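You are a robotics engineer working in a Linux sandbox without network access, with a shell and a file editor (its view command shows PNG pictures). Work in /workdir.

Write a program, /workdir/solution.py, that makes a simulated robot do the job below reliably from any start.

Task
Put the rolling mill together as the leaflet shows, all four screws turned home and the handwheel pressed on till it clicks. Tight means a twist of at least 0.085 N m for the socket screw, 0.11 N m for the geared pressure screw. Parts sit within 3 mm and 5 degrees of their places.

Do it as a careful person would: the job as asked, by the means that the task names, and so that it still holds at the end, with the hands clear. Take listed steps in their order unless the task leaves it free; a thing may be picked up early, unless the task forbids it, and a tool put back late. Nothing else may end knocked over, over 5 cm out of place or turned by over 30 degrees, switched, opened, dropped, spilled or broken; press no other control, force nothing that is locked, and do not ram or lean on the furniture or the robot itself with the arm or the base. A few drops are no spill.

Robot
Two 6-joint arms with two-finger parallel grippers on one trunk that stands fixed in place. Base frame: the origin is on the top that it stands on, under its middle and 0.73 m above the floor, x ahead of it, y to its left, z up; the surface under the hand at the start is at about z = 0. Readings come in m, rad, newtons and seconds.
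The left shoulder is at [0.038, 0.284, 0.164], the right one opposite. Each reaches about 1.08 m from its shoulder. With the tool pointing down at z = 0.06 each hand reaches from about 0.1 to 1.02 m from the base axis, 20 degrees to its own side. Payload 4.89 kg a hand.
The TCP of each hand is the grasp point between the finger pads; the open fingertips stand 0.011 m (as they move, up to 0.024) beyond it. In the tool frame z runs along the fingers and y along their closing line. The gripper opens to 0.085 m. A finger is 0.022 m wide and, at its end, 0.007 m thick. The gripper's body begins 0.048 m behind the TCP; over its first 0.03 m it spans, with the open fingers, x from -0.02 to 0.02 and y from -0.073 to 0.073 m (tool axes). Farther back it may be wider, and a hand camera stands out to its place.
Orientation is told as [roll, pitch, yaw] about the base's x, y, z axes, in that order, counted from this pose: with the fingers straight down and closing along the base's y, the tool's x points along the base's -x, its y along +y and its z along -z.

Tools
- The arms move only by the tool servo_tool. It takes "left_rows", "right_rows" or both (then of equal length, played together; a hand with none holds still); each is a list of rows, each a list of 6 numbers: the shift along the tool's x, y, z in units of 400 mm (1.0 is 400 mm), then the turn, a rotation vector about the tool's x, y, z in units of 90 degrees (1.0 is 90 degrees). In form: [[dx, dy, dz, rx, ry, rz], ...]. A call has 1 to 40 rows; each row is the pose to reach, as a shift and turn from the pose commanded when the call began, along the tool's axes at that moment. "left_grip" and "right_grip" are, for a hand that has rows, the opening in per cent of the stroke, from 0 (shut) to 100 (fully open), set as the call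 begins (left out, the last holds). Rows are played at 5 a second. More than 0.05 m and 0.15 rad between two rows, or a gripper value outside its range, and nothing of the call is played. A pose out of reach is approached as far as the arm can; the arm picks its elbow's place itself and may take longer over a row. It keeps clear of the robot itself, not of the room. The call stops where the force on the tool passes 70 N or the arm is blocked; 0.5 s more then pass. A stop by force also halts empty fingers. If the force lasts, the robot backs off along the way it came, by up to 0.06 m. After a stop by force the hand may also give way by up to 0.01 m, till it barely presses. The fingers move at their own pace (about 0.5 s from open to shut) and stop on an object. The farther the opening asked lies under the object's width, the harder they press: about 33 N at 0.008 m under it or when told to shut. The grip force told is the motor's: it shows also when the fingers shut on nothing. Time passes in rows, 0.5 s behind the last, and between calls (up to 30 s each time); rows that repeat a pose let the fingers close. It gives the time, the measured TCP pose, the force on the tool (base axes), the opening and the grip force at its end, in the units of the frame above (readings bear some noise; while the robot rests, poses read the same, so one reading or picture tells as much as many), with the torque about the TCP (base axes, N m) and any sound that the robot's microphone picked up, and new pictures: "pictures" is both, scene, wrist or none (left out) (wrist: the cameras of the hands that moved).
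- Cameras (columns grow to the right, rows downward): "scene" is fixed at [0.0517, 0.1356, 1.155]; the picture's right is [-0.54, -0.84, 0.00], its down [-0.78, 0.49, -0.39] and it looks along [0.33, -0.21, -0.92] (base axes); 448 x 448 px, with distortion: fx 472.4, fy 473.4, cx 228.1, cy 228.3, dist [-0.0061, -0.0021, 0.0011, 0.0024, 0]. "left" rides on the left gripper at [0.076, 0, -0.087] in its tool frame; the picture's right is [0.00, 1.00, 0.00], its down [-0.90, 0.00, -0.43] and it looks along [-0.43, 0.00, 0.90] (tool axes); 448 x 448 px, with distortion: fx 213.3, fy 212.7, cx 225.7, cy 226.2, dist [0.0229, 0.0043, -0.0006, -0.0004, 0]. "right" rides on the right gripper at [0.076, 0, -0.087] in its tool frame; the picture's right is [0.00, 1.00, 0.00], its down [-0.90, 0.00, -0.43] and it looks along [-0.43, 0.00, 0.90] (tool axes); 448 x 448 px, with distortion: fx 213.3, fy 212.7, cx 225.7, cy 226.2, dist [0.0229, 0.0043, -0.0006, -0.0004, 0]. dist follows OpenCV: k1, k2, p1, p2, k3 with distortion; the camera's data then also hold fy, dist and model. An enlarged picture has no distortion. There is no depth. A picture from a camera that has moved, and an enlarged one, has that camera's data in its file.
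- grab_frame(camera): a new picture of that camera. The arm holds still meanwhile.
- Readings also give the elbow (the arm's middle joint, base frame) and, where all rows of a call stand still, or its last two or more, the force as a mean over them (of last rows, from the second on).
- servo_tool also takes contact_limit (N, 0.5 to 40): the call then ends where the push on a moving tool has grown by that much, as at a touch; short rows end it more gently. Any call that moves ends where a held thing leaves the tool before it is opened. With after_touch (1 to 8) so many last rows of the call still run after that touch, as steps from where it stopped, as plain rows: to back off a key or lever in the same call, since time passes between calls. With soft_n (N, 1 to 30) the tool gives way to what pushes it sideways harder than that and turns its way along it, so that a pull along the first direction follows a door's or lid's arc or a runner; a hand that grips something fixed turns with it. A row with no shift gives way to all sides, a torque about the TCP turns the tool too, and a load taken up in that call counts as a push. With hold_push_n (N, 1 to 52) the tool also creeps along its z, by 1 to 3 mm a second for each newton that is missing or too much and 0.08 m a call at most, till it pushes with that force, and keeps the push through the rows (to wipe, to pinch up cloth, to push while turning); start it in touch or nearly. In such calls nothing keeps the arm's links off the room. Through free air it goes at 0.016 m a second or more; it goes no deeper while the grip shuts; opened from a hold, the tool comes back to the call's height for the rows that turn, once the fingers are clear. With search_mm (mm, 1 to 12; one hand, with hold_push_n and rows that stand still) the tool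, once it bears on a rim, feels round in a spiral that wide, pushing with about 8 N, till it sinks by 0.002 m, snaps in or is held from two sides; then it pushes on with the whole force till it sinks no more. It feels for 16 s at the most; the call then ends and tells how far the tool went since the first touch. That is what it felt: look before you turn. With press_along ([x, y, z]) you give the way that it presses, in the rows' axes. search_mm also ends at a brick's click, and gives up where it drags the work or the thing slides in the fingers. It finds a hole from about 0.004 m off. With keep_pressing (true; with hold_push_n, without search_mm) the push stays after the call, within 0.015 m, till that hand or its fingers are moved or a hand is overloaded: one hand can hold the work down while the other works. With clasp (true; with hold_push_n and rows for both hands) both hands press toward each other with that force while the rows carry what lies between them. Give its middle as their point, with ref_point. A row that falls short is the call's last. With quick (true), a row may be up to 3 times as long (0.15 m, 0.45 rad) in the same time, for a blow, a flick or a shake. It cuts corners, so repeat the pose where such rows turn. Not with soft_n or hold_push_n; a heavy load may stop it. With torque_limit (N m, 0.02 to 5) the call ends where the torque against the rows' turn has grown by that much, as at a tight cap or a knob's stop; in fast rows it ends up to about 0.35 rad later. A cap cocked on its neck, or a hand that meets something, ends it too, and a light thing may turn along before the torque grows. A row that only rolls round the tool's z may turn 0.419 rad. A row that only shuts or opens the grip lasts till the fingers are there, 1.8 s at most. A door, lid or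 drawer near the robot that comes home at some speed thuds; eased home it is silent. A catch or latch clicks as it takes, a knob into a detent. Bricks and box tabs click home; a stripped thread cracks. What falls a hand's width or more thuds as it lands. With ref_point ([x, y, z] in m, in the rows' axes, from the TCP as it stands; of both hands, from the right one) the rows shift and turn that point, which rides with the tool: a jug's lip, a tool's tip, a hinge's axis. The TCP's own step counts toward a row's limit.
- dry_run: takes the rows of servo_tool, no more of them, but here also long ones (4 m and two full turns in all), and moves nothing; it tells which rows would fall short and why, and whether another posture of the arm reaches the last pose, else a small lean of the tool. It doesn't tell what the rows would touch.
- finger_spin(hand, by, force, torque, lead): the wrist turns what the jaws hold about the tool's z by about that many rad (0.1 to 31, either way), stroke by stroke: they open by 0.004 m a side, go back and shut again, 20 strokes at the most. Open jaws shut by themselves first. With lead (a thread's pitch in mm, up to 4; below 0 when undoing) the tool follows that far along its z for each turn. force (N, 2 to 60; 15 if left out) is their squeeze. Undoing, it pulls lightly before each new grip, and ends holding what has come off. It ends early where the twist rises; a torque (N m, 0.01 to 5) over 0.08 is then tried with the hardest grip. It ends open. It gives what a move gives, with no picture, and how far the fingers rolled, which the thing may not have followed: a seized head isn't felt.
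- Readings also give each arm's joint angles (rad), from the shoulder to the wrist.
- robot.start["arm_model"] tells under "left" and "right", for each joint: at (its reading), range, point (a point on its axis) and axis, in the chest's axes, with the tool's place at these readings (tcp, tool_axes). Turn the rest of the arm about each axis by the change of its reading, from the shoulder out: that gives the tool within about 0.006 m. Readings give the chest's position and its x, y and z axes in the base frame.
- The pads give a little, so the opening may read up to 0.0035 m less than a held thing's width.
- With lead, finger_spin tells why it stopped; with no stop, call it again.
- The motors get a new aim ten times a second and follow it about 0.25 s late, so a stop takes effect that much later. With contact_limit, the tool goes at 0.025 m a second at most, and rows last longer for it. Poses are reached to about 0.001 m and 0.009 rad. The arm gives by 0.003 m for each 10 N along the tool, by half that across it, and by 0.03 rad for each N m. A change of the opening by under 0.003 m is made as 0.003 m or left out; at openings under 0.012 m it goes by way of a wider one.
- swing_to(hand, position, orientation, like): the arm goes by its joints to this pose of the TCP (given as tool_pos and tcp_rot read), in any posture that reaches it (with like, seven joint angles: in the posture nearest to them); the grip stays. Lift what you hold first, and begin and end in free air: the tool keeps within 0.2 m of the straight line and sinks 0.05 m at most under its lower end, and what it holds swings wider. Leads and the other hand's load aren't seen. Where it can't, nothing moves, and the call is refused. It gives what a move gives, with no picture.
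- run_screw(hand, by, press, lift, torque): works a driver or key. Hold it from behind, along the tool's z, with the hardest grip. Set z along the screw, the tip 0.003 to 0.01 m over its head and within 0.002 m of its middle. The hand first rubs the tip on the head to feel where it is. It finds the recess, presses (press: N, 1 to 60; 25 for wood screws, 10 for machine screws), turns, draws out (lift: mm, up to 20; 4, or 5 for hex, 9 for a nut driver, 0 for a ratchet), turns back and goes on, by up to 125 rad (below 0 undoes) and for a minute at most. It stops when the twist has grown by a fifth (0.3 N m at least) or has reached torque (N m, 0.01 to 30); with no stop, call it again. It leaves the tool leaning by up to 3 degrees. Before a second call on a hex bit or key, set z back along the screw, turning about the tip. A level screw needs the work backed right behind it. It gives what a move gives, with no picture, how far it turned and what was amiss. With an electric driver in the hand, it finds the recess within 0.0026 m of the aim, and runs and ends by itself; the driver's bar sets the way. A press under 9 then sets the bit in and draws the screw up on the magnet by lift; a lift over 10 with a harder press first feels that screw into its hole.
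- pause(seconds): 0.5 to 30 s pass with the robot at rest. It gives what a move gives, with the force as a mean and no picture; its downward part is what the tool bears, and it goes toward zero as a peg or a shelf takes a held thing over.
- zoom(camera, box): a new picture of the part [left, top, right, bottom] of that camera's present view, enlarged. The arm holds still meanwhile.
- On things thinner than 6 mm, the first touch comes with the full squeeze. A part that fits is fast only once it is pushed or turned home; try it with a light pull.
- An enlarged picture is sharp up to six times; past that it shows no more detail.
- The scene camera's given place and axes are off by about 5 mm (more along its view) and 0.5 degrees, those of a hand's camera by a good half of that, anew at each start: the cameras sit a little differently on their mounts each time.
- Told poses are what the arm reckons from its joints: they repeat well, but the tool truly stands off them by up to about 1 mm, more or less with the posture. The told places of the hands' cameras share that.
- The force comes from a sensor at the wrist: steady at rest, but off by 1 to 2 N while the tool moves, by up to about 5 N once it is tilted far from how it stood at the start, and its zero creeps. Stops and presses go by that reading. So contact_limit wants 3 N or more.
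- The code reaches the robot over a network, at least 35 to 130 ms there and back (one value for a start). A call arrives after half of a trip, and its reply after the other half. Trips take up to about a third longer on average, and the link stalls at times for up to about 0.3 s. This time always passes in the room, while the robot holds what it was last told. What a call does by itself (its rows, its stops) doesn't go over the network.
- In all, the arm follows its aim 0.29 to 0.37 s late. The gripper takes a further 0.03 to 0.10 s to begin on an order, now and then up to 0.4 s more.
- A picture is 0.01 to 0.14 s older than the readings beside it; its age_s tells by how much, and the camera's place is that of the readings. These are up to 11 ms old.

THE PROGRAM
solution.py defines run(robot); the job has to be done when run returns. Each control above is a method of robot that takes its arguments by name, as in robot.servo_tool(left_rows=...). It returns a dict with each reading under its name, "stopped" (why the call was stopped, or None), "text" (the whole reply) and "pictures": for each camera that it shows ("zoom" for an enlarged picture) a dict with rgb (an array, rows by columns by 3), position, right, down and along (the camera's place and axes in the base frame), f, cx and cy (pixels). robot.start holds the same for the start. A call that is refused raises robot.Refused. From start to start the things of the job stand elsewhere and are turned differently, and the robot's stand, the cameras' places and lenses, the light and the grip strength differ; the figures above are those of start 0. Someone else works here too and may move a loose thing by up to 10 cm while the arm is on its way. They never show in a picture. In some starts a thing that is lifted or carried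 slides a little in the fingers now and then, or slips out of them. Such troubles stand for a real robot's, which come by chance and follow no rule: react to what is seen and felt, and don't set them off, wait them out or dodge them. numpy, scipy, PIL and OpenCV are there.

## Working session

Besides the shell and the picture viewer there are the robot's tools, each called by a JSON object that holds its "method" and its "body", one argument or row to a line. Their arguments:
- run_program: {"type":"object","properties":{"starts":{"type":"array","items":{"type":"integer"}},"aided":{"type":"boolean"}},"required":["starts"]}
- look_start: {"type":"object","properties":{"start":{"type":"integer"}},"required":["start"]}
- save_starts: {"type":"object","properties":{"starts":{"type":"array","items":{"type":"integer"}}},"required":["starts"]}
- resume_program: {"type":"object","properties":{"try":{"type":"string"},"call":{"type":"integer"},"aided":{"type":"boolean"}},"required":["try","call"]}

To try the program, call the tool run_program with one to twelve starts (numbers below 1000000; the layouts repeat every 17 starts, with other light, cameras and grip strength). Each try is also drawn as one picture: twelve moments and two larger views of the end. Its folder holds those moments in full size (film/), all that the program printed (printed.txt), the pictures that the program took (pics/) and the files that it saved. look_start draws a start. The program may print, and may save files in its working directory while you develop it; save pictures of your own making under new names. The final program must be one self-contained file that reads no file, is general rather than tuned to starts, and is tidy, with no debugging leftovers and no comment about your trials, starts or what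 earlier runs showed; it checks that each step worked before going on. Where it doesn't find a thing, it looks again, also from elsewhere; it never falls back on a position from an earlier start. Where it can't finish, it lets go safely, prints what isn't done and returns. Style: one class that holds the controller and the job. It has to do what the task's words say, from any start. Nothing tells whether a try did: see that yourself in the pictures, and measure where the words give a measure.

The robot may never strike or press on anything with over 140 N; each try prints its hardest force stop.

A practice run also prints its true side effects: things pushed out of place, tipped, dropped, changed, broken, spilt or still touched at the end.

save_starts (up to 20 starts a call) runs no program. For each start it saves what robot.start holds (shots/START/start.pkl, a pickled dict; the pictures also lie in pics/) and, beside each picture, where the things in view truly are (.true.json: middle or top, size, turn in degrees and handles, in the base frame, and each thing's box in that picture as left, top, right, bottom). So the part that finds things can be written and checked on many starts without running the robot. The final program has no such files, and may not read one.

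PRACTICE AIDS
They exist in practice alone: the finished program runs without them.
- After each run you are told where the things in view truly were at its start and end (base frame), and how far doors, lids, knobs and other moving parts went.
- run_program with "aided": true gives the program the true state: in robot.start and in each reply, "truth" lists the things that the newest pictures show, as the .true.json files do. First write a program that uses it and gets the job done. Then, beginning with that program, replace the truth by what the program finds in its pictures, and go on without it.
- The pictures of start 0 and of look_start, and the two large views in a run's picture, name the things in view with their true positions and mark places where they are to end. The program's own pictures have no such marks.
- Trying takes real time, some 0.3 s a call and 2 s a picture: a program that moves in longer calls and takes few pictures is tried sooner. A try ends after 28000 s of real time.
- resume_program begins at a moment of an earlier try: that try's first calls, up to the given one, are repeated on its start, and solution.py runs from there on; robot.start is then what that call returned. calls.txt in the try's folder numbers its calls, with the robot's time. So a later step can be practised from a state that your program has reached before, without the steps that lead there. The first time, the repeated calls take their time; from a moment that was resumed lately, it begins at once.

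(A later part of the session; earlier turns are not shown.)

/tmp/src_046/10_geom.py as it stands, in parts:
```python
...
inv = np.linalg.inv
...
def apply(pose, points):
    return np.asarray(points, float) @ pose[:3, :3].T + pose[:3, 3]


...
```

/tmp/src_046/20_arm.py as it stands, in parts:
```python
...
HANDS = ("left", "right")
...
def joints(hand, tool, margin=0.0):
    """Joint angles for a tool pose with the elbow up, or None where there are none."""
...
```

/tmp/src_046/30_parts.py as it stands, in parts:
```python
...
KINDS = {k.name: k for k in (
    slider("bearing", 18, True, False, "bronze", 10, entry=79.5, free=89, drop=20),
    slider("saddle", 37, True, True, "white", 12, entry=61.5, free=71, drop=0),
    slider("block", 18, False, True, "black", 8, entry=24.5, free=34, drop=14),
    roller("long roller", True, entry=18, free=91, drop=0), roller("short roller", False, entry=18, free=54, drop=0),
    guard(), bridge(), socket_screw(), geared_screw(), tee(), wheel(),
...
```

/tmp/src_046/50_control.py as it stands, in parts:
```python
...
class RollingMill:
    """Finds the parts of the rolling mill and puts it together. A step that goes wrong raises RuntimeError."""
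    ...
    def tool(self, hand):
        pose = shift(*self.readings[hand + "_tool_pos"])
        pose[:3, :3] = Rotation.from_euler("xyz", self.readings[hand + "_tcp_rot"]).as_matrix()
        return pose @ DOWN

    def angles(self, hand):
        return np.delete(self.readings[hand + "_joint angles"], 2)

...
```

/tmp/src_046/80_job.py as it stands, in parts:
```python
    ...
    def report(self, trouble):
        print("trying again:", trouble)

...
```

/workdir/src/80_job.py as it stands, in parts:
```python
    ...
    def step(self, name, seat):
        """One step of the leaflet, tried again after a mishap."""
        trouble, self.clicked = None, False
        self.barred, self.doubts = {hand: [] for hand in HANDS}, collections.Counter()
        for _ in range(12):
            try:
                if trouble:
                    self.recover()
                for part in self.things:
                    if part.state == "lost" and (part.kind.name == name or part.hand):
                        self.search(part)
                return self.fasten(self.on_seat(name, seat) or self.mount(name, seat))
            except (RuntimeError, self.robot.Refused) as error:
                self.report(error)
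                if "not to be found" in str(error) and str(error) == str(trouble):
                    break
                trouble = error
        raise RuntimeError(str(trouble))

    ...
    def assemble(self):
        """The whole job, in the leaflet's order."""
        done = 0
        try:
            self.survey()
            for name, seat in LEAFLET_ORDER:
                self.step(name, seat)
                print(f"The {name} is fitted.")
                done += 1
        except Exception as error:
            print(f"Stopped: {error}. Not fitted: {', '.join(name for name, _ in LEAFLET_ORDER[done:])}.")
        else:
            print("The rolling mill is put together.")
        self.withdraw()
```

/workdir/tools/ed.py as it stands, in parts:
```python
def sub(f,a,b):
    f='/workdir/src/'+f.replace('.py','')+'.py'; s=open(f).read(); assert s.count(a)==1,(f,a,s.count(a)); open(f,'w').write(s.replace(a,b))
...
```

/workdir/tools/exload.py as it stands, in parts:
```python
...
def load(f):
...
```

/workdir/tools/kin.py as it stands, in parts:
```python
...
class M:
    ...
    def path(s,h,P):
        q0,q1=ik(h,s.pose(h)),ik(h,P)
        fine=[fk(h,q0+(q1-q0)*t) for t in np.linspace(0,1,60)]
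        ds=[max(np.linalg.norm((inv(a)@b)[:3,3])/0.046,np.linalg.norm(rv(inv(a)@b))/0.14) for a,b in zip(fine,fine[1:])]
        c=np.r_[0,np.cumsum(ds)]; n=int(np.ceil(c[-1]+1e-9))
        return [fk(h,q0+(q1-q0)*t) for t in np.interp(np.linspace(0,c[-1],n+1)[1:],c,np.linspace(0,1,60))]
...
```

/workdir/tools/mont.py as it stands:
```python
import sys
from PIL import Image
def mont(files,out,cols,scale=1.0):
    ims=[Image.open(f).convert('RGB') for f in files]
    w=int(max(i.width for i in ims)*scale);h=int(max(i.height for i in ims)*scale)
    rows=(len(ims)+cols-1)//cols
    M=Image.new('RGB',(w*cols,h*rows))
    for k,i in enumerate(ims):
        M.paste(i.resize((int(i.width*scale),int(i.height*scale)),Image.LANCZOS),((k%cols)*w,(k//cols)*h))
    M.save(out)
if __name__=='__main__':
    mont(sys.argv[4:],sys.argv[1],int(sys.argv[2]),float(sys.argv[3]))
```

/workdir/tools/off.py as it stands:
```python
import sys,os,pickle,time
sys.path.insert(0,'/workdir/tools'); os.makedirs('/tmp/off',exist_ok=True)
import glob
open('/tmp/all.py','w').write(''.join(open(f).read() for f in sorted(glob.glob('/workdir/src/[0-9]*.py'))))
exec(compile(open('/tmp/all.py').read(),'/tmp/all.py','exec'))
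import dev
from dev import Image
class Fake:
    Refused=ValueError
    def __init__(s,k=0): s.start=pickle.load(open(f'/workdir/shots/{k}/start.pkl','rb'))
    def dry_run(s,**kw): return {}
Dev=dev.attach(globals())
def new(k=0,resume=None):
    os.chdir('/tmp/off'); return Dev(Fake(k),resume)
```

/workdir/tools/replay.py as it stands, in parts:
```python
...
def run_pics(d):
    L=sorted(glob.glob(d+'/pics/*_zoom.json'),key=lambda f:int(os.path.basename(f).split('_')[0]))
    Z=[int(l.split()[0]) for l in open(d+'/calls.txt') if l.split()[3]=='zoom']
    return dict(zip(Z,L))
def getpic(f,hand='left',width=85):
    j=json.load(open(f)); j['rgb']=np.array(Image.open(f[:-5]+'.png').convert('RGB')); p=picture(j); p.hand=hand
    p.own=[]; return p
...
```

```bash
cd /workdir; tail -32 runs/046_start121/calls.txt; cat src/20_arm.py src/50_control.py; grep -n "joints(" src/*.py
```

```text
516 719.0 s servo_tool
517 719.1 s zoom
518 719.1 s dry_run
519 720.5 s servo_tool
520 720.5 s zoom
521 723.1 s servo_tool
522 726.1 s servo_tool
523 727.4 s servo_tool
524 729.0 s servo_tool
525 730.0 s servo_tool
526 731.3 s servo_tool
527 733.6 s servo_tool
528 733.9 s dry_run
529 738.2 s servo_tool
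530 739.7 s servo_tool
531 739.8 s zoom
532 740.3 s zoom
533 741.5 s servo_tool
534 742.5 s servo_tool
535 744.8 s servo_tool
536 745.7 s servo_tool
537 747.0 s servo_tool
538 748.1 s servo_tool
539 750.1 s servo_tool
540 751.5 s servo_tool
541 751.6 s zoom
542 751.7 s zoom
543 751.9 s dry_run
544 756.3 s servo_tool
545 757.9 s servo_tool
546 758.1 s dry_run
547 759.0 s servo_tool
# ---------------------------------------------------------------- the arms

HANDS = ("left", "right")
MIRROR = {"left": np.eye(4), "right": np.diag([1.0, -1.0, 1.0, 1.0])}
SHOULDER = np.array([0.06, 0.42, 0.164])
UPPER_ARM, FOREARM, WRIST_OFFSET, WRIST, HAND = 0.425, 0.392, 0.134, 0.1, 0.242
JOINT_LOW = np.array([-2.967, -1.658, 0.035, -1.152, -2.967, -3.054])
JOINT_HIGH = np.array([2.967, 1.955, 2.862, 4.765, 2.967, 3.054])
ARM_RADIUS = 0.047
ROW_UNITS = np.array([0.4] * 3 + [PI / 2] * 3)
RESOLUTION = np.array([0.0006] * 3 + [0.005] * 3)
CAMERA = np.array([0.076, 0.0, -0.087])
UP = np.array([0.0, 0.0, 1.0])


def cross(a, b):
    return np.array([a[1] * b[2] - a[2] * b[1], a[2] * b[0] - a[0] * b[2], a[0] * b[1] - a[1] * b[0]])


def joints(hand, tool, margin=0.0):
    """Joint angles for a tool pose with the elbow up, or None where there are none."""
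    tool = MIRROR[hand] @ tool @ MIRROR[hand]
    x, z = tool[:3, 0], tool[:3, 2]
    wrist = tool[:3, 3] - HAND * z - SHOULDER
    radius = np.hypot(wrist[0], wrist[1])
    if radius < WRIST_OFFSET + 0.03:
        return None
    pan = -np.arctan2(wrist[1], wrist[0]) - np.arcsin(WRIST_OFFSET / radius)
    out, side = np.array([np.cos(pan), -np.sin(pan), 0.0]), np.array([np.sin(pan), np.cos(pan), 0.0])
    link = cross(z, side)
    if norm(link) < 0.25:
        return None
    link /= norm(link)
    far, high = (wrist - WRIST * link) @ out, wrist[2] - WRIST * link[2]
    bend = (far ** 2 + high ** 2 - UPPER_ARM ** 2 - FOREARM ** 2) / (2 * UPPER_ARM * FOREARM)
    if abs(bend) > 1:
        return None
    elbow = np.arccos(bend)
    lift = np.arctan2(far, high) - np.arctan2(FOREARM * np.sin(elbow), UPPER_ARM + FOREARM * bend)
    pitch = (lift + elbow + PI / 2 - np.arctan2(link @ out, link[2]) - JOINT_LOW[3]) % (2 * PI) + JOINT_LOW[3]
    q = np.array([pan, lift, elbow, pitch, np.arccos(-z @ side), np.arctan2(cross(link, x) @ z, -link @ x)])
    slack = margin * np.array([1, 1, 2, 1, 1, 1])
    return q if (q > JOINT_LOW + slack).all() and (q < JOINT_HIGH - margin).all() else None


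def posture(hand, q):
    """The tool's pose at these joint angles, and points down the middle of the forearm and wrist."""
    out, side = np.array([np.cos(q[0]), -np.sin(q[0]), 0.0]), np.array([np.sin(q[0]), np.cos(q[0]), 0.0])
    upper, fore, link = (np.sin(a) * out + np.cos(a) * UP for a in (q[1], q[1] + q[2], q[1] + q[2] - q[3] + PI / 2))
    z = np.sin(q[4]) * cross(side, link) - np.cos(q[4]) * side
    x = np.sin(q[5]) * cross(z, link) - np.cos(q[5]) * link
    elbow = SHOULDER + UPPER_ARM * upper
    first = elbow + FOREARM * fore
    second = first - WRIST_OFFSET * side
    third = second + WRIST * link
    tool = shift(*third + HAND * z)
    tool[:3, :3] = np.column_stack([x, cross(z, x), z])
    spine = np.vstack([np.linspace(elbow, first, 13), np.linspace(first + 0.02 * side, second, 6),
                       np.linspace(second - 0.02 * link, third, 5), np.linspace(third - 0.02 * z, third + 0.1 * z, 5)])
    return MIRROR[hand] @ tool @ MIRROR[hand], apply(MIRROR[hand], spine)


def limbs(hand, q):
    """Balls that fill the whole arm and its hand."""
    tool, spine = posture(hand, q)
    shoulder, inward = apply(MIRROR[hand], [SHOULDER, -0.138 * np.array([np.sin(q[0]), np.cos(q[0]), 0.0])])
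    upper = np.vstack([np.linspace(shoulder, shoulder + 1.15 * inward, 4), np.linspace(shoulder, spine[0], 11) + inward,
                       np.linspace(spine[0] + 1.1 * inward, spine[0], 4)])
    palm = apply(tool, [(0, 0, -0.1), (0, 0.035, -0.05), (0, -0.035, -0.05), (0.06, 0, -0.1), (0, 0, -0.02)])
    return Record(spine=spine, centres=np.vstack([upper, spine, palm]),
                  radii=np.r_[np.full(len(upper), 0.06), np.full(len(spine) + len(palm), 0.045)])


def between(a, b):
    """The room between two sets of balls."""
    return (cdist(a.centres, b.centres) - a.radii[:, None] - b.radii).min()


def own_room(hand, balls, points):
    """How much nearer the wrist and these points of the gripper may come to their own arm."""
    off, foot = cdist(balls.centres, points).min(1), points[points[:, 2] < 0.12, :2] - (MIRROR[hand][:3, :3] @ SHOULDER)[:2]
    return min(off[:4].min() - 0.085, off[4:15].min() - 0.072, off[19:32].min() - 0.058,
               cdist(balls.centres[:4], balls.spine[13:]).min() - 0.145, norm(foot, axis=1).min(initial=1.0) - 0.09)


def upper_arm(hand, tool):
    """The base, the shoulder and the upper arm, which may stand in the camera's way: pairs of solids and their pose."""
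    q, side = joints(hand, tool), MIRROR[hand][1, 1]
    base = shift(*SHOULDER * [1, side, 1])
    placed = [([rod(76, -164, -145, "black"), rod(62, -145, 75, "black")], base)]
    if q is not None:
        link = [rod(62, 0, 215, "black", turn("x", side * PI / 2)), rod(56, 0, 480, "black", y=-side * 138)]
        placed.append((link, base @ turn("z", -side * q[0]) @ turn("y", q[1])))
    return placed


def fingertip(width):
    """How far the fingertips stand beyond the TCP at this opening (both in mm)."""
    return 24 - 13 * ((width / 2 - 4) / 38.5) ** 2


def jaws(width, grow=0.0):
    """The palm and the fingers at this opening."""
    half, tip = width / 2, fingertip(width)
    span = max(62, half + 31)
    extents = [(-20, 20, -span, span, -95, -48)]
    for s in (1, -1):
        extents += [(-11, 11, *sorted((s * half, s * (half + 7.5))), tip - 6, tip),
                    (-11, 11, *sorted((s * half, s * (half + 13.5))), tip - 38, tip - 6),
                    (-19, 19, *sorted((s * half, s * (half + 30))), tip - 55, tip - 38),
                    (-20, 20, *sorted((s * 13, s * (half + 31))), -48, min(tip - 50, -30))]
    return [box(*np.add(e, [-grow, grow] * 3), "black") for e in extents]


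@functools.cache
def gripper(width):
    """The whole hand with its camera, for telling distances."""
    return body(jaws(width) + [box(-30, 30, -40, 40, -100, -78, "black"), rod(40, -150, -95, "black"),
                               box(-59, -30, -18, 18, -120, -78, "black"), box(30, 62, -18, 18, -125, -98, "black"),
                               box(60, 100, -18, 18, -118, -79, "black")], 7)


def spaced(poses, metres, radians):
    """Evenly spread poses along a dense path, no further apart than given; the first is left out."""
    steps = np.array([untwist(inv(a) @ b) for a, b in zip(poses, poses[1:])])
    run = np.r_[0, np.cumsum(np.maximum(norm(steps[:, :3], axis=1) / metres, norm(steps[:, 3:], axis=1) / radians))]
    marks = np.interp(np.linspace(0, run[-1], int(run[-1]) + 2)[1:], run, np.arange(len(poses)))
    index = np.minimum(marks.astype(int), len(steps) - 1)
    return [poses[i] @ twist(steps[i] * (m - i)) for i, m in zip(index, marks)]


def sweep(hand, start, goal):
    """The tool's path when all joints turn evenly, or None."""
    a, b = joints(hand, start), joints(hand, goal)
    if a is None or b is None:
        return None
    return [posture(hand, q)[0] for q in np.linspace(a, b, 3 + int(8 * np.abs(b - a).max()))]


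def viewpoint(target, distance, yaw, tilt):
    """Tool pose whose camera sees the target, clear of the fingers, from that far and that much off the vertical."""
    tool = turn("z", yaw) @ turn("y", 0.1 - tilt) @ DOWN
    tool[:3, 3] = target - tool[:3, :3] @ (CAMERA + distance * np.array([-np.sin(0.1), 0.0, np.cos(0.1)]))
    return tool


def upright(x, y, z, yaw=0.0):
    return shift(x, y, z) @ turn("z", yaw) @ DOWN


# ---------------------------------------------------------------- the controller and the job

OTHER = dict(zip(HANDS, reversed(HANDS)))
PARKING = {hand: [upright(x, y * side, 0.45) for x, y in ((0.38, 0.6), (0.22, 0.8), (-0.05, 0.78))]
           for hand, side in zip(HANDS, (1, -1))}
PARKED = {hand: [limbs(hand, joints(hand, place)) for place in PARKING[hand]] for hand in HANDS}
OVERVIEWS = ([(0.5, -0.62), (0.28, -0.85), (0.33, -0.38), (0.25, -0.08), (0.5, -0.15), (0.5, 0.2), (0.3, 0.22)],
             [(0.42, 0.35), (0.25, 0.05), (0.55, 0.05), (0.4, -0.25), (0.55, -0.38), (0.3, -0.62), (0.48, -0.85)])
STAND_OFF = 0.1
SURE = 0.45
DABS = 1.4 * MM * np.array(sorted(itertools.product(range(-2, 3), range(-1, 2)), key=lambda d: np.hypot(d[0], 1.8 * d[1])))[:11]


class RollingMill:
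    """Finds the parts of the rolling mill and puts it together. A step that goes wrong raises RuntimeError."""

    def __init__(self, robot):
        self.robot = robot
        self.readings = dict(robot.start)
        self.cameras = {}
        for hand in HANDS:
            pic = picture(robot.start["pictures"][hand])
            self.cameras[hand] = Record(mount=inv(self.tool(hand)) @ pic.told, f=pic.f, centre=pic.centre,
                                        error=np.eye(4), frame=None, shade=None)
        self.aims = {hand: self.tool(hand) for hand in HANDS}
        self.things = []
        self.frame = self.bare = self.outline = None
        self.table, self.wall = 0.0, np.inf
        self.held, self.clicked = None, False
        self.barred, self.doubts = {hand: [] for hand in HANDS}, collections.Counter()

    # ------------------------------------------------------------ moving

    def call(self, control, **arguments):
        reply = getattr(self.robot, control)(**arguments)
        self.readings.update(reply)
        self.clicked |= any(sound in str(reply.get("heard")) for sound in ("click", "snap"))
        return reply

    def tool(self, hand):
        pose = shift(*self.readings[hand + "_tool_pos"])
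        pose[:3, :3] = Rotation.from_euler("xyz", self.readings[hand + "_tcp_rot"]).as_matrix()
        return pose @ DOWN

    def angles(self, hand):
        return np.delete(self.readings[hand + "_joint angles"], 2)

    def width(self, hand):
        return self.readings[hand + "_width"] / MM

    def force(self, hand):
        return np.array(self.readings[hand + "_ft_force"])

    def rows(self, hand, poses):
        back, rows = inv(self.aims[hand]), [np.zeros(6)]
        for pose in poses:
            row = untwist(back @ pose)
            other_way = row[3:] * (1 - 2 * PI / max(norm(row[3:]), 1e-9))
            row[3:] = min(row[3:], other_way, key=lambda r: norm(r - rows[-1][3:]) + 9 * (norm(row[3:]) < 1e-6) * norm(r))
            rows.append(row)
        return {hand + "_rows": (np.array(rows[1:]) / ROW_UNITS).tolist()}

    def play(self, hand, poses, **options):
        """Goes through the poses; tells whether it got through without a stop."""
        for first in range(0, len(poses), 18):
            batch = poses[first:first + 18]
            stopped = self.call("servo_tool", **self.rows(hand, batch), **options)["stopped"]
            aim, tool = batch[-1], self.tool(hand)
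            if stopped:
                aim = min(spaced([self.aims[hand]] + batch, 0.0005, 0.005), key=lambda p: apart(p, tool))
            # The arm reaches its aim only to within its resolution, which is not worth correcting for.
            error = untwist(inv(aim) @ tool)
            self.aims[hand] = aim @ twist(error - 0.75 * error.clip(-RESOLUTION, RESOLUTION))
            self.check_hold(hand)
            if stopped or ("hold_push_n" not in options and (norm(error[:3]) > 0.005 or norm(error[3:]) > 0.02)):
                return False
        return True

    def check_hold(self, hand):
        if self.held and self.held.hand == hand:
            part, before, self.held.width = self.held.part, self.held.width, self.width(hand)
            part.pose = self.tool(hand) @ self.held.grip
            if self.held.width < 2.5:
                part.state, self.held = "lost", None
                raise RuntimeError(f"the {part.kind.name} slipped out")
            if self.held.width < before - 5 and not self.held.taken.put:
                raise RuntimeError(f"the {part.kind.name} has turned in the fingers")

    def fingers(self, hand, width):
        self.call("servo_tool", **{hand + "_rows": [[0.0] * 6], hand + "_grip": float(np.clip(width / 0.85, 0, 100))})

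    def glide(self, hand, goal, limit=None, stride=0.02):
        """A straight move, which ends at a push of limit newtons; tells whether it got there."""
        options = {"contact_limit": limit} if limit else {}
        return self.play(hand, spaced([self.aims[hand], goal], stride, 0.12), **options)

    def scenery(self, *left_out):
        left_out += (self.held.part,) if self.held else ()
        return gather([(TRUNK, np.eye(4))] + [(t.kind.bulk, t.pose) for t in self.things
                                              if t.state != "lost" and not any(t is o for o in left_out)])

    def clearance(self, world, hand, tool, width, load=(), enough=0.03, other_arm=None):
        """How far the arm, the gripper and its load keep from the things around; below zero if out of reach."""
        q = joints(hand, tool, 0.04)
        if q is None:
            return -1.0
        balls = limbs(hand, q)
        spine = balls.spine
        arm = min(distances(world, spine).min(), spine[:, 2].min(), self.wall - spine[:, 0].max()) - ARM_RADIUS
        arm = min(arm, max(between(balls, other) for other in other_arm or PARKED[OTHER[hand]]) - 0.025)
        hand_alone = apply(tool, gripper(round(width)).points)
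        if hand_alone[:, 2].min() < self.table - MM:
            return -1.0
        from_trunk = distances(TRUNK, balls.centres[4:15], slice(3)).min() - 0.035
        arm = min(arm, 3 * own_room(hand, balls, hand_alone[::3]), 3 * from_trunk)
        moving = gather([(gripper(round(width)), tool)] + [(bulk, tool @ grip) for bulk, grip in load])
        return min(arm, self.wall - moving.points[:, 0].max(), gap(moving, world, enough))

    def shortfall(self, hand, path):
        """Why the arm itself could not follow the path, or None."""
        poses = spaced([self.aims[hand]] + path, 0.1, 0.35)
        return self.robot.dry_run(**self.rows(hand, poses[:40])).get(f"{hand} hand would fall short")

    def route(self, hand, goal, then=()):
        """Legs of a way to the goal over everything on the table, or None."""
        start, world, width = self.aims[hand], self.scenery(), self.width(hand)
        load = [(self.held.part.kind.bulk, self.held.grip)] if self.held and self.held.hand == hand else []
        outline = gather([(gripper(round(width)), np.eye(4))] + load).points
        other_arm = limbs(OTHER[hand], self.angles(OTHER[hand]))

        def room(pose):
            return self.clearance(world, hand, pose, width, load, other_arm=[other_arm])

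        def clear(leg, most):
            need = max(min(most, room(leg[0]), room(leg[-1])) - 2 * MM, min(room(start), 0.0) - MM)
            return all(room(pose) > need for pose in spaced(leg, 0.02, 0.2))

        def exits(pose, height):
            """Clear ways up to the height: straight, slanting, or back along the fingers first."""
            outward = (pose[:3, 3] - apply(MIRROR[hand], SHOULDER)) * [1, 1, 0]
            ways = [(0, 0, 0), (0, 0.1, 0), (0.06, 0, 0), (0, 0.18, 0), (0, -0.1, 0), (0, 0, 0.2)]
            for back, out, ahead in ways if height else ways[:1]:
                first = pose @ shift(z=-back)
                rise = max(0.0, height - apply(first, outline)[:, 2].min())
                top = shift(*out * outward / norm(outward) + [ahead, 0, rise]) @ first
                if room(top) > (0.012 if 0 < height < 0.29 else -0.005) and clear([pose, first, top], 0.006):
                    yield [[pose, first], [first, top]]

        side, halfway = MIRROR[hand][1, 1], (start[1, 3] + goal[1, 3]) / 2
        hubs = [[upright(0.42, halfway + 0.06 * side, 0.29)], [upright(0.45, 0.3 * side, 0.42)]]
        heights = ([0.0] * int(apart(start, goal) < 0.15) + [0.14, 0.21]) * bool(self.things) + [0.29]
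        for choice, via, height in itertools.product(range(3), [[]] + hubs, heights if room(goal) > 0 else []):
            up, down = (list(itertools.islice(exits(pose, height), choice + 1)) for pose in (start, goal))
            if not up or not down or max(len(up), len(down)) <= choice:
                continue
            stops = [up[-1][-1][-1], *via, down[-1][-1][-1]]
            across = [sweep(hand, a, b) for a, b in zip(stops, stops[1:])]
            if all(across) and all(clear(leg, 0.02) for leg in across):
                legs = up[-1] + across + [leg[::-1] for leg in down[-1][::-1]]
                legs = [leg for leg in legs if apart(leg[0], leg[-1]) > 1e-5] or [[start, goal]]
                trouble = self.shortfall(hand, [pose for leg in legs for pose in leg] + list(then))
                if not trouble:
                    return legs
                if "no clear posture" in trouble:
                    break
        return None

    def travel(self, hand, goal, then=()):
        """Takes the hand to the goal through free air, if there is a way, and the poses in then can follow."""
        if not any(goal is place for place in PARKING[hand]):
            self.make_way(hand, [goal, *then])
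        for _ in range(3):
            legs = self.route(hand, goal, then)
            if legs is None:
                return False
            if self.play(hand, [p for leg in legs for p in spaced(leg, 0.044, 0.13) + [leg[-1]]][:-1]):
                return True
            if self.readings["stopped"]:
                raise RuntimeError(f"the {hand} arm was stopped on its way")
        return apart(self.tool(hand), goal) < 0.015

    def make_way(self, hand, poses):
        """Parks the other arm where it leaves this one room for the poses."""
        other = OTHER[hand]
        postures = [q for q in [self.angles(hand)] + [joints(hand, pose) for pose in poses] if q is not None]
        raised = joints(hand, shift(z=0.12) @ posture(hand, np.mean(postures[:2], axis=0))[0])
        needed = [limbs(hand, q) for q in postures + [raised] if q is not None]
        merits = [min([between(balls, parked) for balls in needed] + [0.06]) - 0.01 * apart(self.tool(other), place)
                  for place, parked in zip(PARKING[other], PARKED[other])]
        place = PARKING[other][np.argmax(merits)]
        if apart(self.tool(other), place) > 0.03 and not self.travel(other, place) \
                and any(between(balls, limbs(other, self.angles(other))) < 0.04 for balls in needed[1:len(postures)]):
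            self.travel(hand, PARKING[hand][0])
            self.travel(other, place)

src/20_arm.py:20:def joints(hand, tool, margin=0.0):
src/20_arm.py:88:    q, side = joints(hand, tool), MIRROR[hand][1, 1]
src/20_arm.py:134:    a, b = joints(hand, start), joints(hand, goal)
src/50_control.py:6:PARKED = {hand: [limbs(hand, joints(hand, place)) for place in PARKING[hand]] for hand in HANDS}
src/50_control.py:104:        q = joints(hand, tool, 0.04)
src/50_control.py:185:        postures = [q for q in [self.angles(hand)] + [joints(hand, pose) for pose in poses] if q is not None]
src/50_control.py:186:        raised = joints(hand, shift(z=0.12) @ posture(hand, np.mean(postures[:2], axis=0))[0])
src/60_look.py:51:        sides = [[view for view in views if joints(hand, view) is not None] for views in sides]
src/60_look.py:52:        for views in sorted(filter(None, sides), key=lambda views: joints(hand, views[0])[5]):
src/62_close.py:28:        near, options = joints(hand, others[-1] if others else self.tool(hand)), []
src/62_close.py:31:            q = joints(hand, view, 0.1)
src/70_handle.py:18:            q = joints(hand, tool, 0.1) if over_table else None
src/70_handle.py:19:            if q is not None and joints(hand, tool @ shift(z=-STAND_OFF), 0.1) is not None:
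src/70_handle.py:45:            q = joints(hand, tool, 0.15)
src/70_handle.py:271:            if joints(hand, tool, 0.15) is None or any(apart(tool, bad) < 0.02 for bad in self.barred[hand]):
src/75_drive.py:7:        wrists = [joints(hand, pose, 0.25) for pose in poses]
```

```bash
cd /workdir; python tools/endshots.py runs/046_start119:-0.08 runs/046_start120:-0.48 runs/046_start127:-0.08 runs/046_start123:-0.28 runs/046_start134:-0.08; cat tools/endshots.py
```

```text
# endshots.py rundir:frame_y ... -> /tmp/end.png : last close-ups of both socket screws, the geared screws, tee and the wheel
import sys,glob,json,os,numpy as np,cv2
from PIL import Image
rows=[]
for arg in sys.argv[1:]:
    d,fy=arg.split(':'); fy=float(fy)
    L=sorted(glob.glob(d+'/pics/*_zoom.json'),key=lambda f:int(os.path.basename(f).split('_')[0]))
    J=[json.load(open(f)) for f in L]; row=[]
    for t,r in (((0.353,fy+0.047,0.132),0.03),((0.403,fy-0.047,0.132),0.03),((0.378,fy,0.172),0.09),((0.378,fy-0.076,0.0655),0.09)):
        pick=None
        for f,j in zip(L,J):
            v=np.array(t)-j['position']; z=v@j['along']; x=j['cx']+j['f']*(v@j['right'])/z; y=j['cy']+j['f']*(v@j['down'])/z
            half=224*z/j['f']
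            if z>0 and np.hypot(x-224,y-224)*z/j['f']<0.008 and half<r+0.012: pick=f
        im=cv2.imread(pick[:-5]+'.png') if pick else np.zeros((448,448,3),np.uint8)
        im=cv2.resize(im,(340,340),interpolation=cv2.INTER_AREA)
        cv2.putText(im,d.split('_')[-1]+' '+(os.path.basename(pick)[:-10] if pick else ''),(4,16),0,0.55,(0,255,255),1); row.append(im)
    rows.append(np.hstack(row))
cv2.imwrite('/tmp/end.png',np.vstack(rows))
```

View /tmp/end.png

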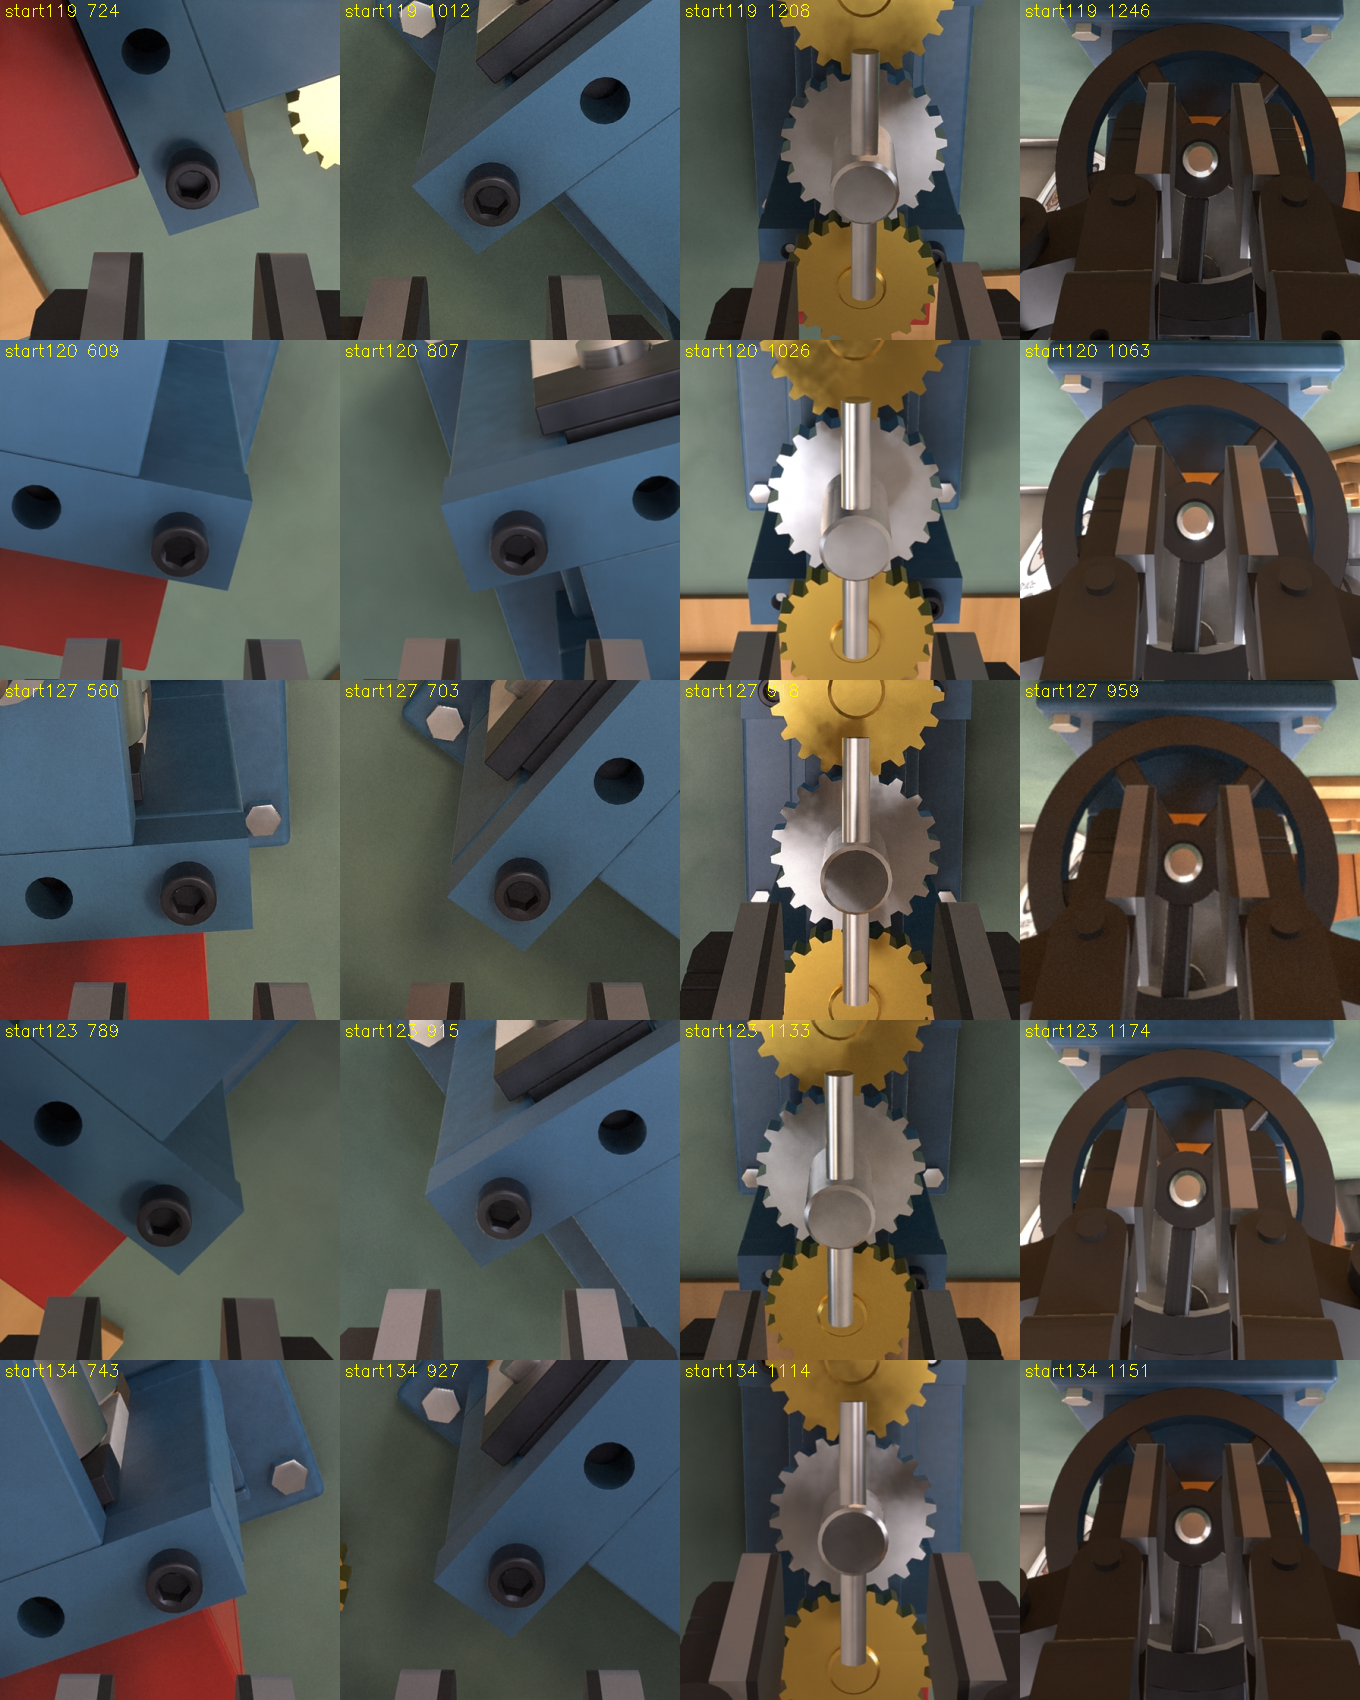

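```bash
cd /workdir; cat > tools/t121.py <<'E'
exec(open('/workdir/tools/replay.py').read())
R=run_pics('/workdir/runs/046_start121'); m=RollingMill(Fake(0))
for c in [c for c in R if c>495]:
    p=getpic(R[c]); print(c,end=' ')
    for h in HANDS:
        T=p.told@inv(m.cameras[h].mount); q=joints(h,T); print(h,np.round(T[:3,3],3),np.round(T[:3,2],2),None if q is None else q.round(2),end=' | ')
    print()
E
python tools/t121.py; python tools/pl.py runs/046_start121 495 545; ls -t /tmp/*.png /tmp/*.jpg | head -3; cat tools/pl.py
```

```text
496 left [ 0.36 -0.29  0.13] [-0.    0.01 -1.  ] [ 0.99  0.73  1.12  1.85  1.57 -2.25] | right [ 0.36 -0.29  0.13] [-0.    0.01 -1.  ] [-0.   -0.33  2.42  2.08  1.57 -3.05] | 
497 left [ 0.36 -0.29  0.13] [-0.    0.01 -1.  ] [ 0.99  0.73  1.12  1.85  1.57 -2.25] | right [ 0.36 -0.29  0.13] [-0.    0.01 -1.  ] [-0.   -0.33  2.42  2.08  1.57 -3.05] | 
517 left [ 0.23 -0.02  0.14] [-0.42 -0.25 -0.88] [ 0.66  0.05  2.12  1.97  1.11 -2.01] | right [ 0.23 -0.02  0.14] [-0.42 -0.25 -0.88] [ 0.79  0.2   1.86  1.57  1.45 -2.9 ] | 
520 left [0.28 0.04 0.11] [-0.45 -0.45 -0.78] [ 0.39  0.05  2.26  2.01  0.95 -2.07] | right [0.28 0.04 0.11] [-0.45 -0.45 -0.78] None | 
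531 left [ 0.41 -0.15  0.19] [-0.01  0.7  -0.71] [ 0.97  0.9   0.68  0.9   1.97 -0.45] | right [ 0.4  -0.15  0.19] [-0.01  0.7  -0.71] [-0.09 -0.23  2.36  2.03  0.8   1.43] | 
532 left [ 0.41 -0.15  0.19] [-0.01  0.7  -0.72] [ 0.97  0.9   0.68  0.9   1.97 -0.45] | right [ 0.4  -0.15  0.19] [-0.01  0.7  -0.72] [-0.09 -0.23  2.36  2.03  0.8   1.43] | 
541 left [ 0.4  -0.15  0.24] [-0.    0.81 -0.59] None | right [ 0.4  -0.15  0.24] [-0.    0.81 -0.59] [-0.18 -0.3   2.31  1.76  0.65  1.25] | 
542 left [ 0.4  -0.15  0.24] [-0.    0.81 -0.59] None | right [ 0.4  -0.15  0.24] [-0.    0.81 -0.59] [-0.18 -0.3   2.31  1.76  0.65  1.25] | 
148 148
496 682.5 542 [0.44, -0.294, 0.216] [-0.43, 0.04, -0.9] 314
497 682.6 543 [0.44, -0.294, 0.216] [-0.43, 0.04, -0.9] 1289
517 719.1 564 [0.322, 0.038, 0.175] [-0.7, -0.41, -0.58] 1293
520 720.5 567 [0.357, 0.117, 0.125] [-0.64, -0.64, -0.43] 1290
531 739.8 579 [0.404, -0.154, 0.302] [-0.0, 0.33, -0.95] 1290
532 740.3 580 [0.404, -0.154, 0.302] [-0.0, 0.32, -0.95] 570
541 751.6 589 [0.402, -0.176, 0.35] [0.01, 0.48, -0.88] 976
542 751.7 590 [0.402, -0.176, 0.35] [0.01, 0.48, -0.88] 1292
/tmp/end.png
/tmp/w.png
/tmp/w00.png
import sys,glob,json,os
d=sys.argv[1]; L=sorted(glob.glob(d+'/pics/*_zoom.json'),key=lambda f:int(os.path.basename(f).split('_')[0]))
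calls=[l.split() for l in open(d+'/calls.txt')]; Z=[c for c in calls if c[3]=='zoom']
print(len(L),len(Z))
a,b=int(sys.argv[2]),int(sys.argv[3])
for f,c in zip(L,Z):
    if a<=int(c[0])<=b:
        j=json.load(open(f))
        if len(sys.argv)>4 and j['position'][2]>0.5: continue
        print(c[0],c[1],os.path.basename(f)[:-10],[round(v,3) for v in j['position']],[round(v,2) for v in j['along']],round(j['f']))
```

```bash
cd /workdir; P=runs/046_start121/pics; python tools/mont.py /tmp/w.png 3 1.0 $P/543_zoom.png $P/564_zoom.png $P/567_zoom.png $P/579_zoom.png $P/589_zoom.png $P/590_zoom.png
```

```text
(no output)
```

View /tmp/w.png

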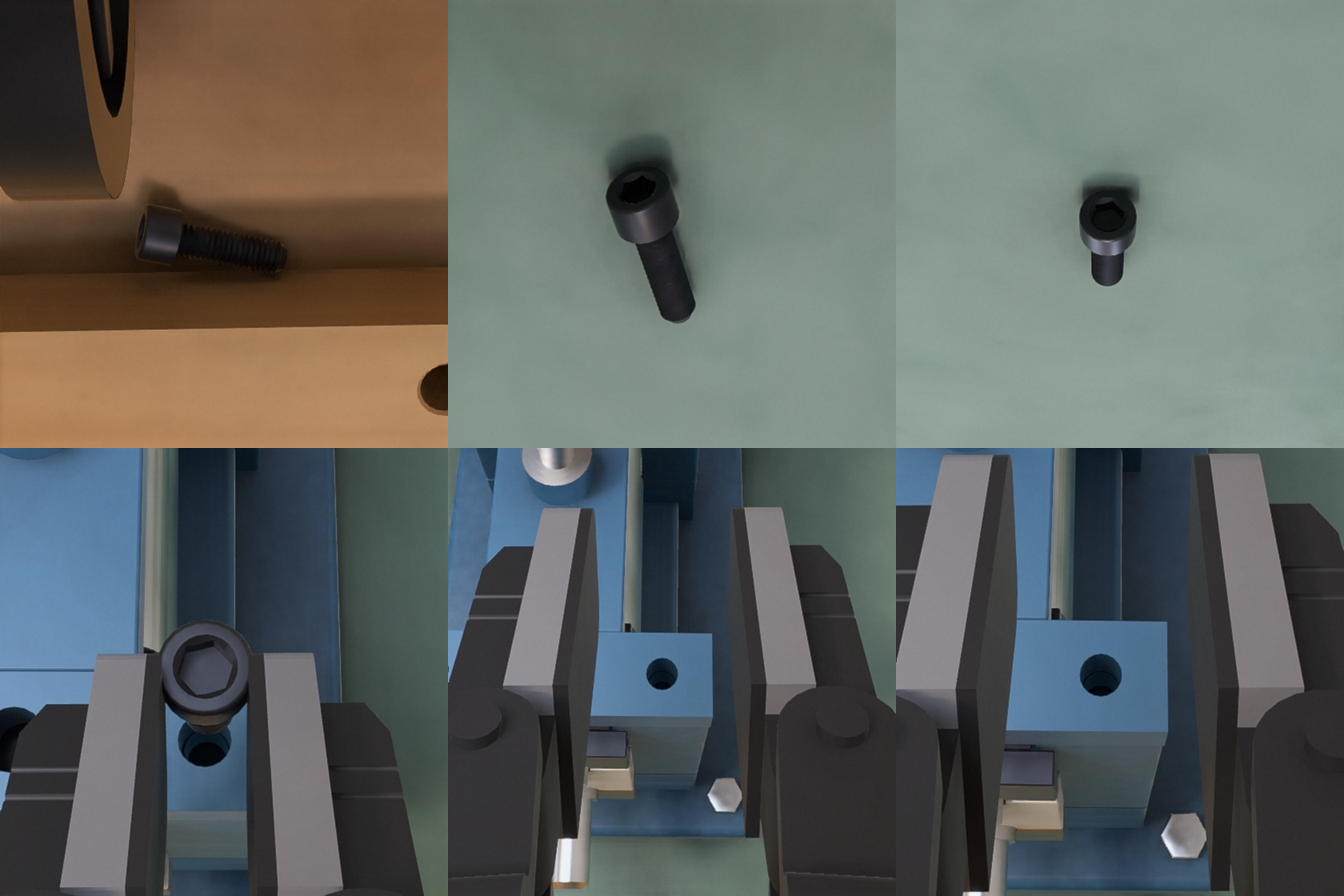

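```bash
cd /workdir; cat > /tmp/e2.py <<'E'
exec(open('/workdir/tools/ed.py').read())
sub('62_close','''        near, options = joints(hand, others[-1] if others else self.tool(hand)), []
''','''        postures = [self.angles(hand)] + [joints(hand, tool) for tool in others]
        near, options = [q for q in postures if q is not None][-1], []
''')
sub('80_job','''            except (RuntimeError, self.robot.Refused) as error:
                self.report(error)''','''            except Exception as error:
                self.report(error)''')
E
python /tmp/e2.py
cat > tools/seatpics.py <<'E'
# seatpics.py rundir frame_y : all close-ups aimed at / over the socket holes
import sys,glob,json,os,numpy as np,cv2
d,fy=sys.argv[1],float(sys.argv[2])
L=sorted(glob.glob(d+'/pics/*_zoom.json'),key=lambda f:int(os.path.basename(f).split('_')[0]))
Z=[l.split() for l in open(d+'/calls.txt') if l.split()[3]=='zoom']; ims=[]
for f,c in zip(L,Z):
    j=json.load(open(f))
    for t in ((0.353,fy+0.047),(0.403,fy-0.047)):
        for h in (0.135,0.165,0.18):
            v=np.array([*t,h])-j['position']; z=v@j['along']; x=j['cx']+j['f']*(v@j['right'])/z; y=j['cy']+j['f']*(v@j['down'])/z
            if z>0 and np.hypot(x-224,y-224)*z/j['f']<0.008 and j['f']>1200 and not any(k==c[0] for k,_ in ims):
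                im=cv2.resize(cv2.imread(f[:-5]+'.png'),(300,300),interpolation=cv2.INTER_AREA); cv2.putText(im,d.split('_')[-1]+' call '+c[0],(4,16),0,0.5,(0,255,255),1); ims.append((c[0],im))
ims=[i for _,i in ims]
while len(ims)%6: ims.append(ims[0]*0)
cv2.imwrite(sys.argv[3],np.vstack([np.hstack(ims[k:k+6]) for k in range(0,len(ims),6)]))
E
python tools/seatpics.py runs/046_start134 -0.08 /tmp/a.png; python tools/seatpics.py runs/046_start120 -0.48 /tmp/b.png; python -c "
import cv2,numpy as np; cv2.imwrite('/tmp/w.png',np.vstack([cv2.imread('/tmp/a.png'),cv2.imread('/tmp/b.png')]))"; sed -n 128,152p src/30_parts.py
```

```text
        if abs(aside + 13 * y[2]) < 11.5 and abs(aside - 13 * y[2]) < 12:
            grasps += grips(13 * Z + aside * y, z, -x, 26, [3.1, 2], [0], cost=2.5 + abs(aside) / 10 + 3 * abs(slant + 0.1))
    grasps += grips(6 * Z, Y, Z, 6, [2], [-45, 45], cost=2.0, asides=OFF_CENTRE)
    return kind("socket screw", solids, 0.8, grasps, spins("z", 24), [turn("y", np.radians(-84)), UPSIDE_DOWN], 1, "z",
                entry=20, free=20, drop=14.5, proud=5.2, fair=0.28,
                thread=Record(pitch=1.0, width=10, tips=21.2, floor=20, twist=0.095, beyond=0.3))


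def geared_screw():
    solids = [rod(4, 0, 30, "steel"), prism(cog(20, 21.6, 24.6, 4, 2), 30, 40, "brass"), rod(8, 40, 42, "brass")]
    grasps = grips(35 * Z, Y, -Z, 45, [5], [0, -15, 15, -30, 30, -45, 45, -60, 60], True)
    grasps += grips(35 * Z, Y, -Z, 45, [3], range(-180, 180, 30), cost=1.0, asides=OFF_CENTRE)
    grasps += grips(12 * Z, Y, Z, 8, [4], [-75, -60, -45, 45, 60, 75], cost=0.5, asides=OFF_CENTRE)
    rests = [np.eye(4), turn("y", np.radians(57)), turn("y", PI / 2), UPSIDE_DOWN]
    return kind("geared screw", solids, 1.5, grasps, spins("z", 24), rests, 2, "z", entry=17, free=17, drop=0, proud=8.0,
                thread=Record(pitch=1.25, width=45, tips=32, floor=17, twist=0.16, beyond=0.0))


def tee():
    solids = [prism(cog(20, 21.6, 24.6, 4, 2), 0, 10, "steel", turn("z", 0.095)), rod(8.5, 10, 42, "steel"),
              rod(3.5, -35, 35, "steel", at(0, 0, 35) @ ALONG_Y)]
    grasps = grips(30 * Z, X, -Z, 17, [10], [0, -15, 15, -30, 30], True) + grips(30 * Z, X, -Z, 17, [6], [-45, 45, -60, 60])
    for angle in np.radians([-50, -25, 25, 50]):
        across = np.array([np.cos(angle), np.sin(angle), 0])
        grasps += grips(5 * Z, across, -Z, 45, [3], [0], cost=1.0)
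```

View /tmp/w.png

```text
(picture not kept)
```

```bash
cd /workdir; cat > tools/socktab.py <<'E'
exec(open('/workdir/tools/replay.py').read())
S=KINDS['socket screw']; FY={1:-480,4:-280,5:-280,6:-380,10:-380,11:-130}; m=RollingMill(Fake(0)); ims=[]
for d in sorted(glob.glob('/workdir/runs/04[023456]_start*')):
    lay=int(d.split('start')[-1])%17; fy=FY.get(lay,-80); R=run_pics(d); Z_=sorted(R); J={c:json.load(open(R[c])) for c in Z_}
    times={int(l.split()[0]):float(l.split()[1]) for l in open(d+'/calls.txt')}
    for i,c in enumerate(Z_[:-3]):
        j=J[c]
        if j['f']<1200 or Z_[i+1]!=c+1 or J[c+1]['f']>800: continue
        P=np.eye(4); P[:3,:3]=np.c_[j['right'],j['down'],j['along']]; P[:3,3]=j['position']; T=P@inv(m.cameras['left'].mount)
        tip=apply(T,[0,0,0.022])*1000
        for t in ((353,fy+47),(403,fy-47)):
            if np.hypot(*(tip[:2]-t))<12 and 180<tip[2]<210:
                c2=Z_[i+2]; j2=J[c2]; dz=(j2['position'][2]-j['position'][2])*1000-70; short=35+dz
                lean=np.degrees(np.arccos(-T[2,2]))*np.sign(T[2,0])
                print(d[14:],c,'lean %4.0f tip z %.0f short %.1f calls %d'%(lean,tip[2],short,c2-c-2),[round(times[k]-times[k-1],1) for k in range(c+2,c2)])
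                pair=[cv2.resize(cv2.imread(R[k][:-5]+'.png')[60:388,60:388],(150,150),interpolation=cv2.INTER_AREA) for k in (c,Z_[i+3])]
                im=np.hstack(pair); cv2.putText(im,'%s %d L%.0f s%.0f'%(d.split('start')[-1],c,lean,short),(2,12),0,0.45,(0,255,255),1); ims.append((lean,im))
ims=[i for _,i in sorted(ims,key=lambda a:a[0])]
while len(ims)%6: ims.append(ims[0]*0)
cv2.imwrite('/tmp/w.png',np.vstack([np.hstack(ims[k:k+6]) for k in range(0,len(ims),6)]))
E
python tools/socktab.py; sed -n 120,128p src/30_parts.py
```

```text
        middle_held = along + side * min(11, 1.5 / np.tan(np.radians(lean + 1)))
        if 2 < middle_held < 25:
            depths = [2 + 0.1 * along, 1 + 0.07 * along][:1 + (along > 10)]
            cost = lean / 20 + abs(middle_held - 22) / 15
            grasps += grips(along * Z, Y, -X, 10, depths, [side * lean - 6], cost=cost, asides=[10.5 * side])
    for aside, (swivel, slant) in itertools.product(range(-10, 11, 2), [(0, -0.4), (0, 0.25)]
                                                    + [(s, -0.1) for s in np.radians(range(-60, 61, 15))]):
        x, y, z = (turn("y", slant) @ turn("x", swivel))[:3, :3].T
        if abs(aside + 13 * y[2]) < 11.5 and abs(aside - 13 * y[2]) < 12:
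Traceback (most recent call last):
  File "/workdir/tools/socktab.py", line 20, in <module>
    cv2.imwrite('/tmp/w.png',np.vstack([np.hstack(ims[k:k+6]) for k in range(0,len(ims),6)]))
                             ~~~~~~~~~^^^^^^^^^^^^^^^^^^^^^^^^^^^^^^^^^^^^^^^^^^^^^^^^^^^^^^
    return _nx.concatenate(arrs, 0, dtype=dtype, casting=casting)
           ~~~~~~~~~~~~~~~^^^^^^^^^^^^^^^^^^^^^^^^^^^^^^^^^^^^^^^
ValueError: need at least one array to concatenate
```

View /tmp/w.png

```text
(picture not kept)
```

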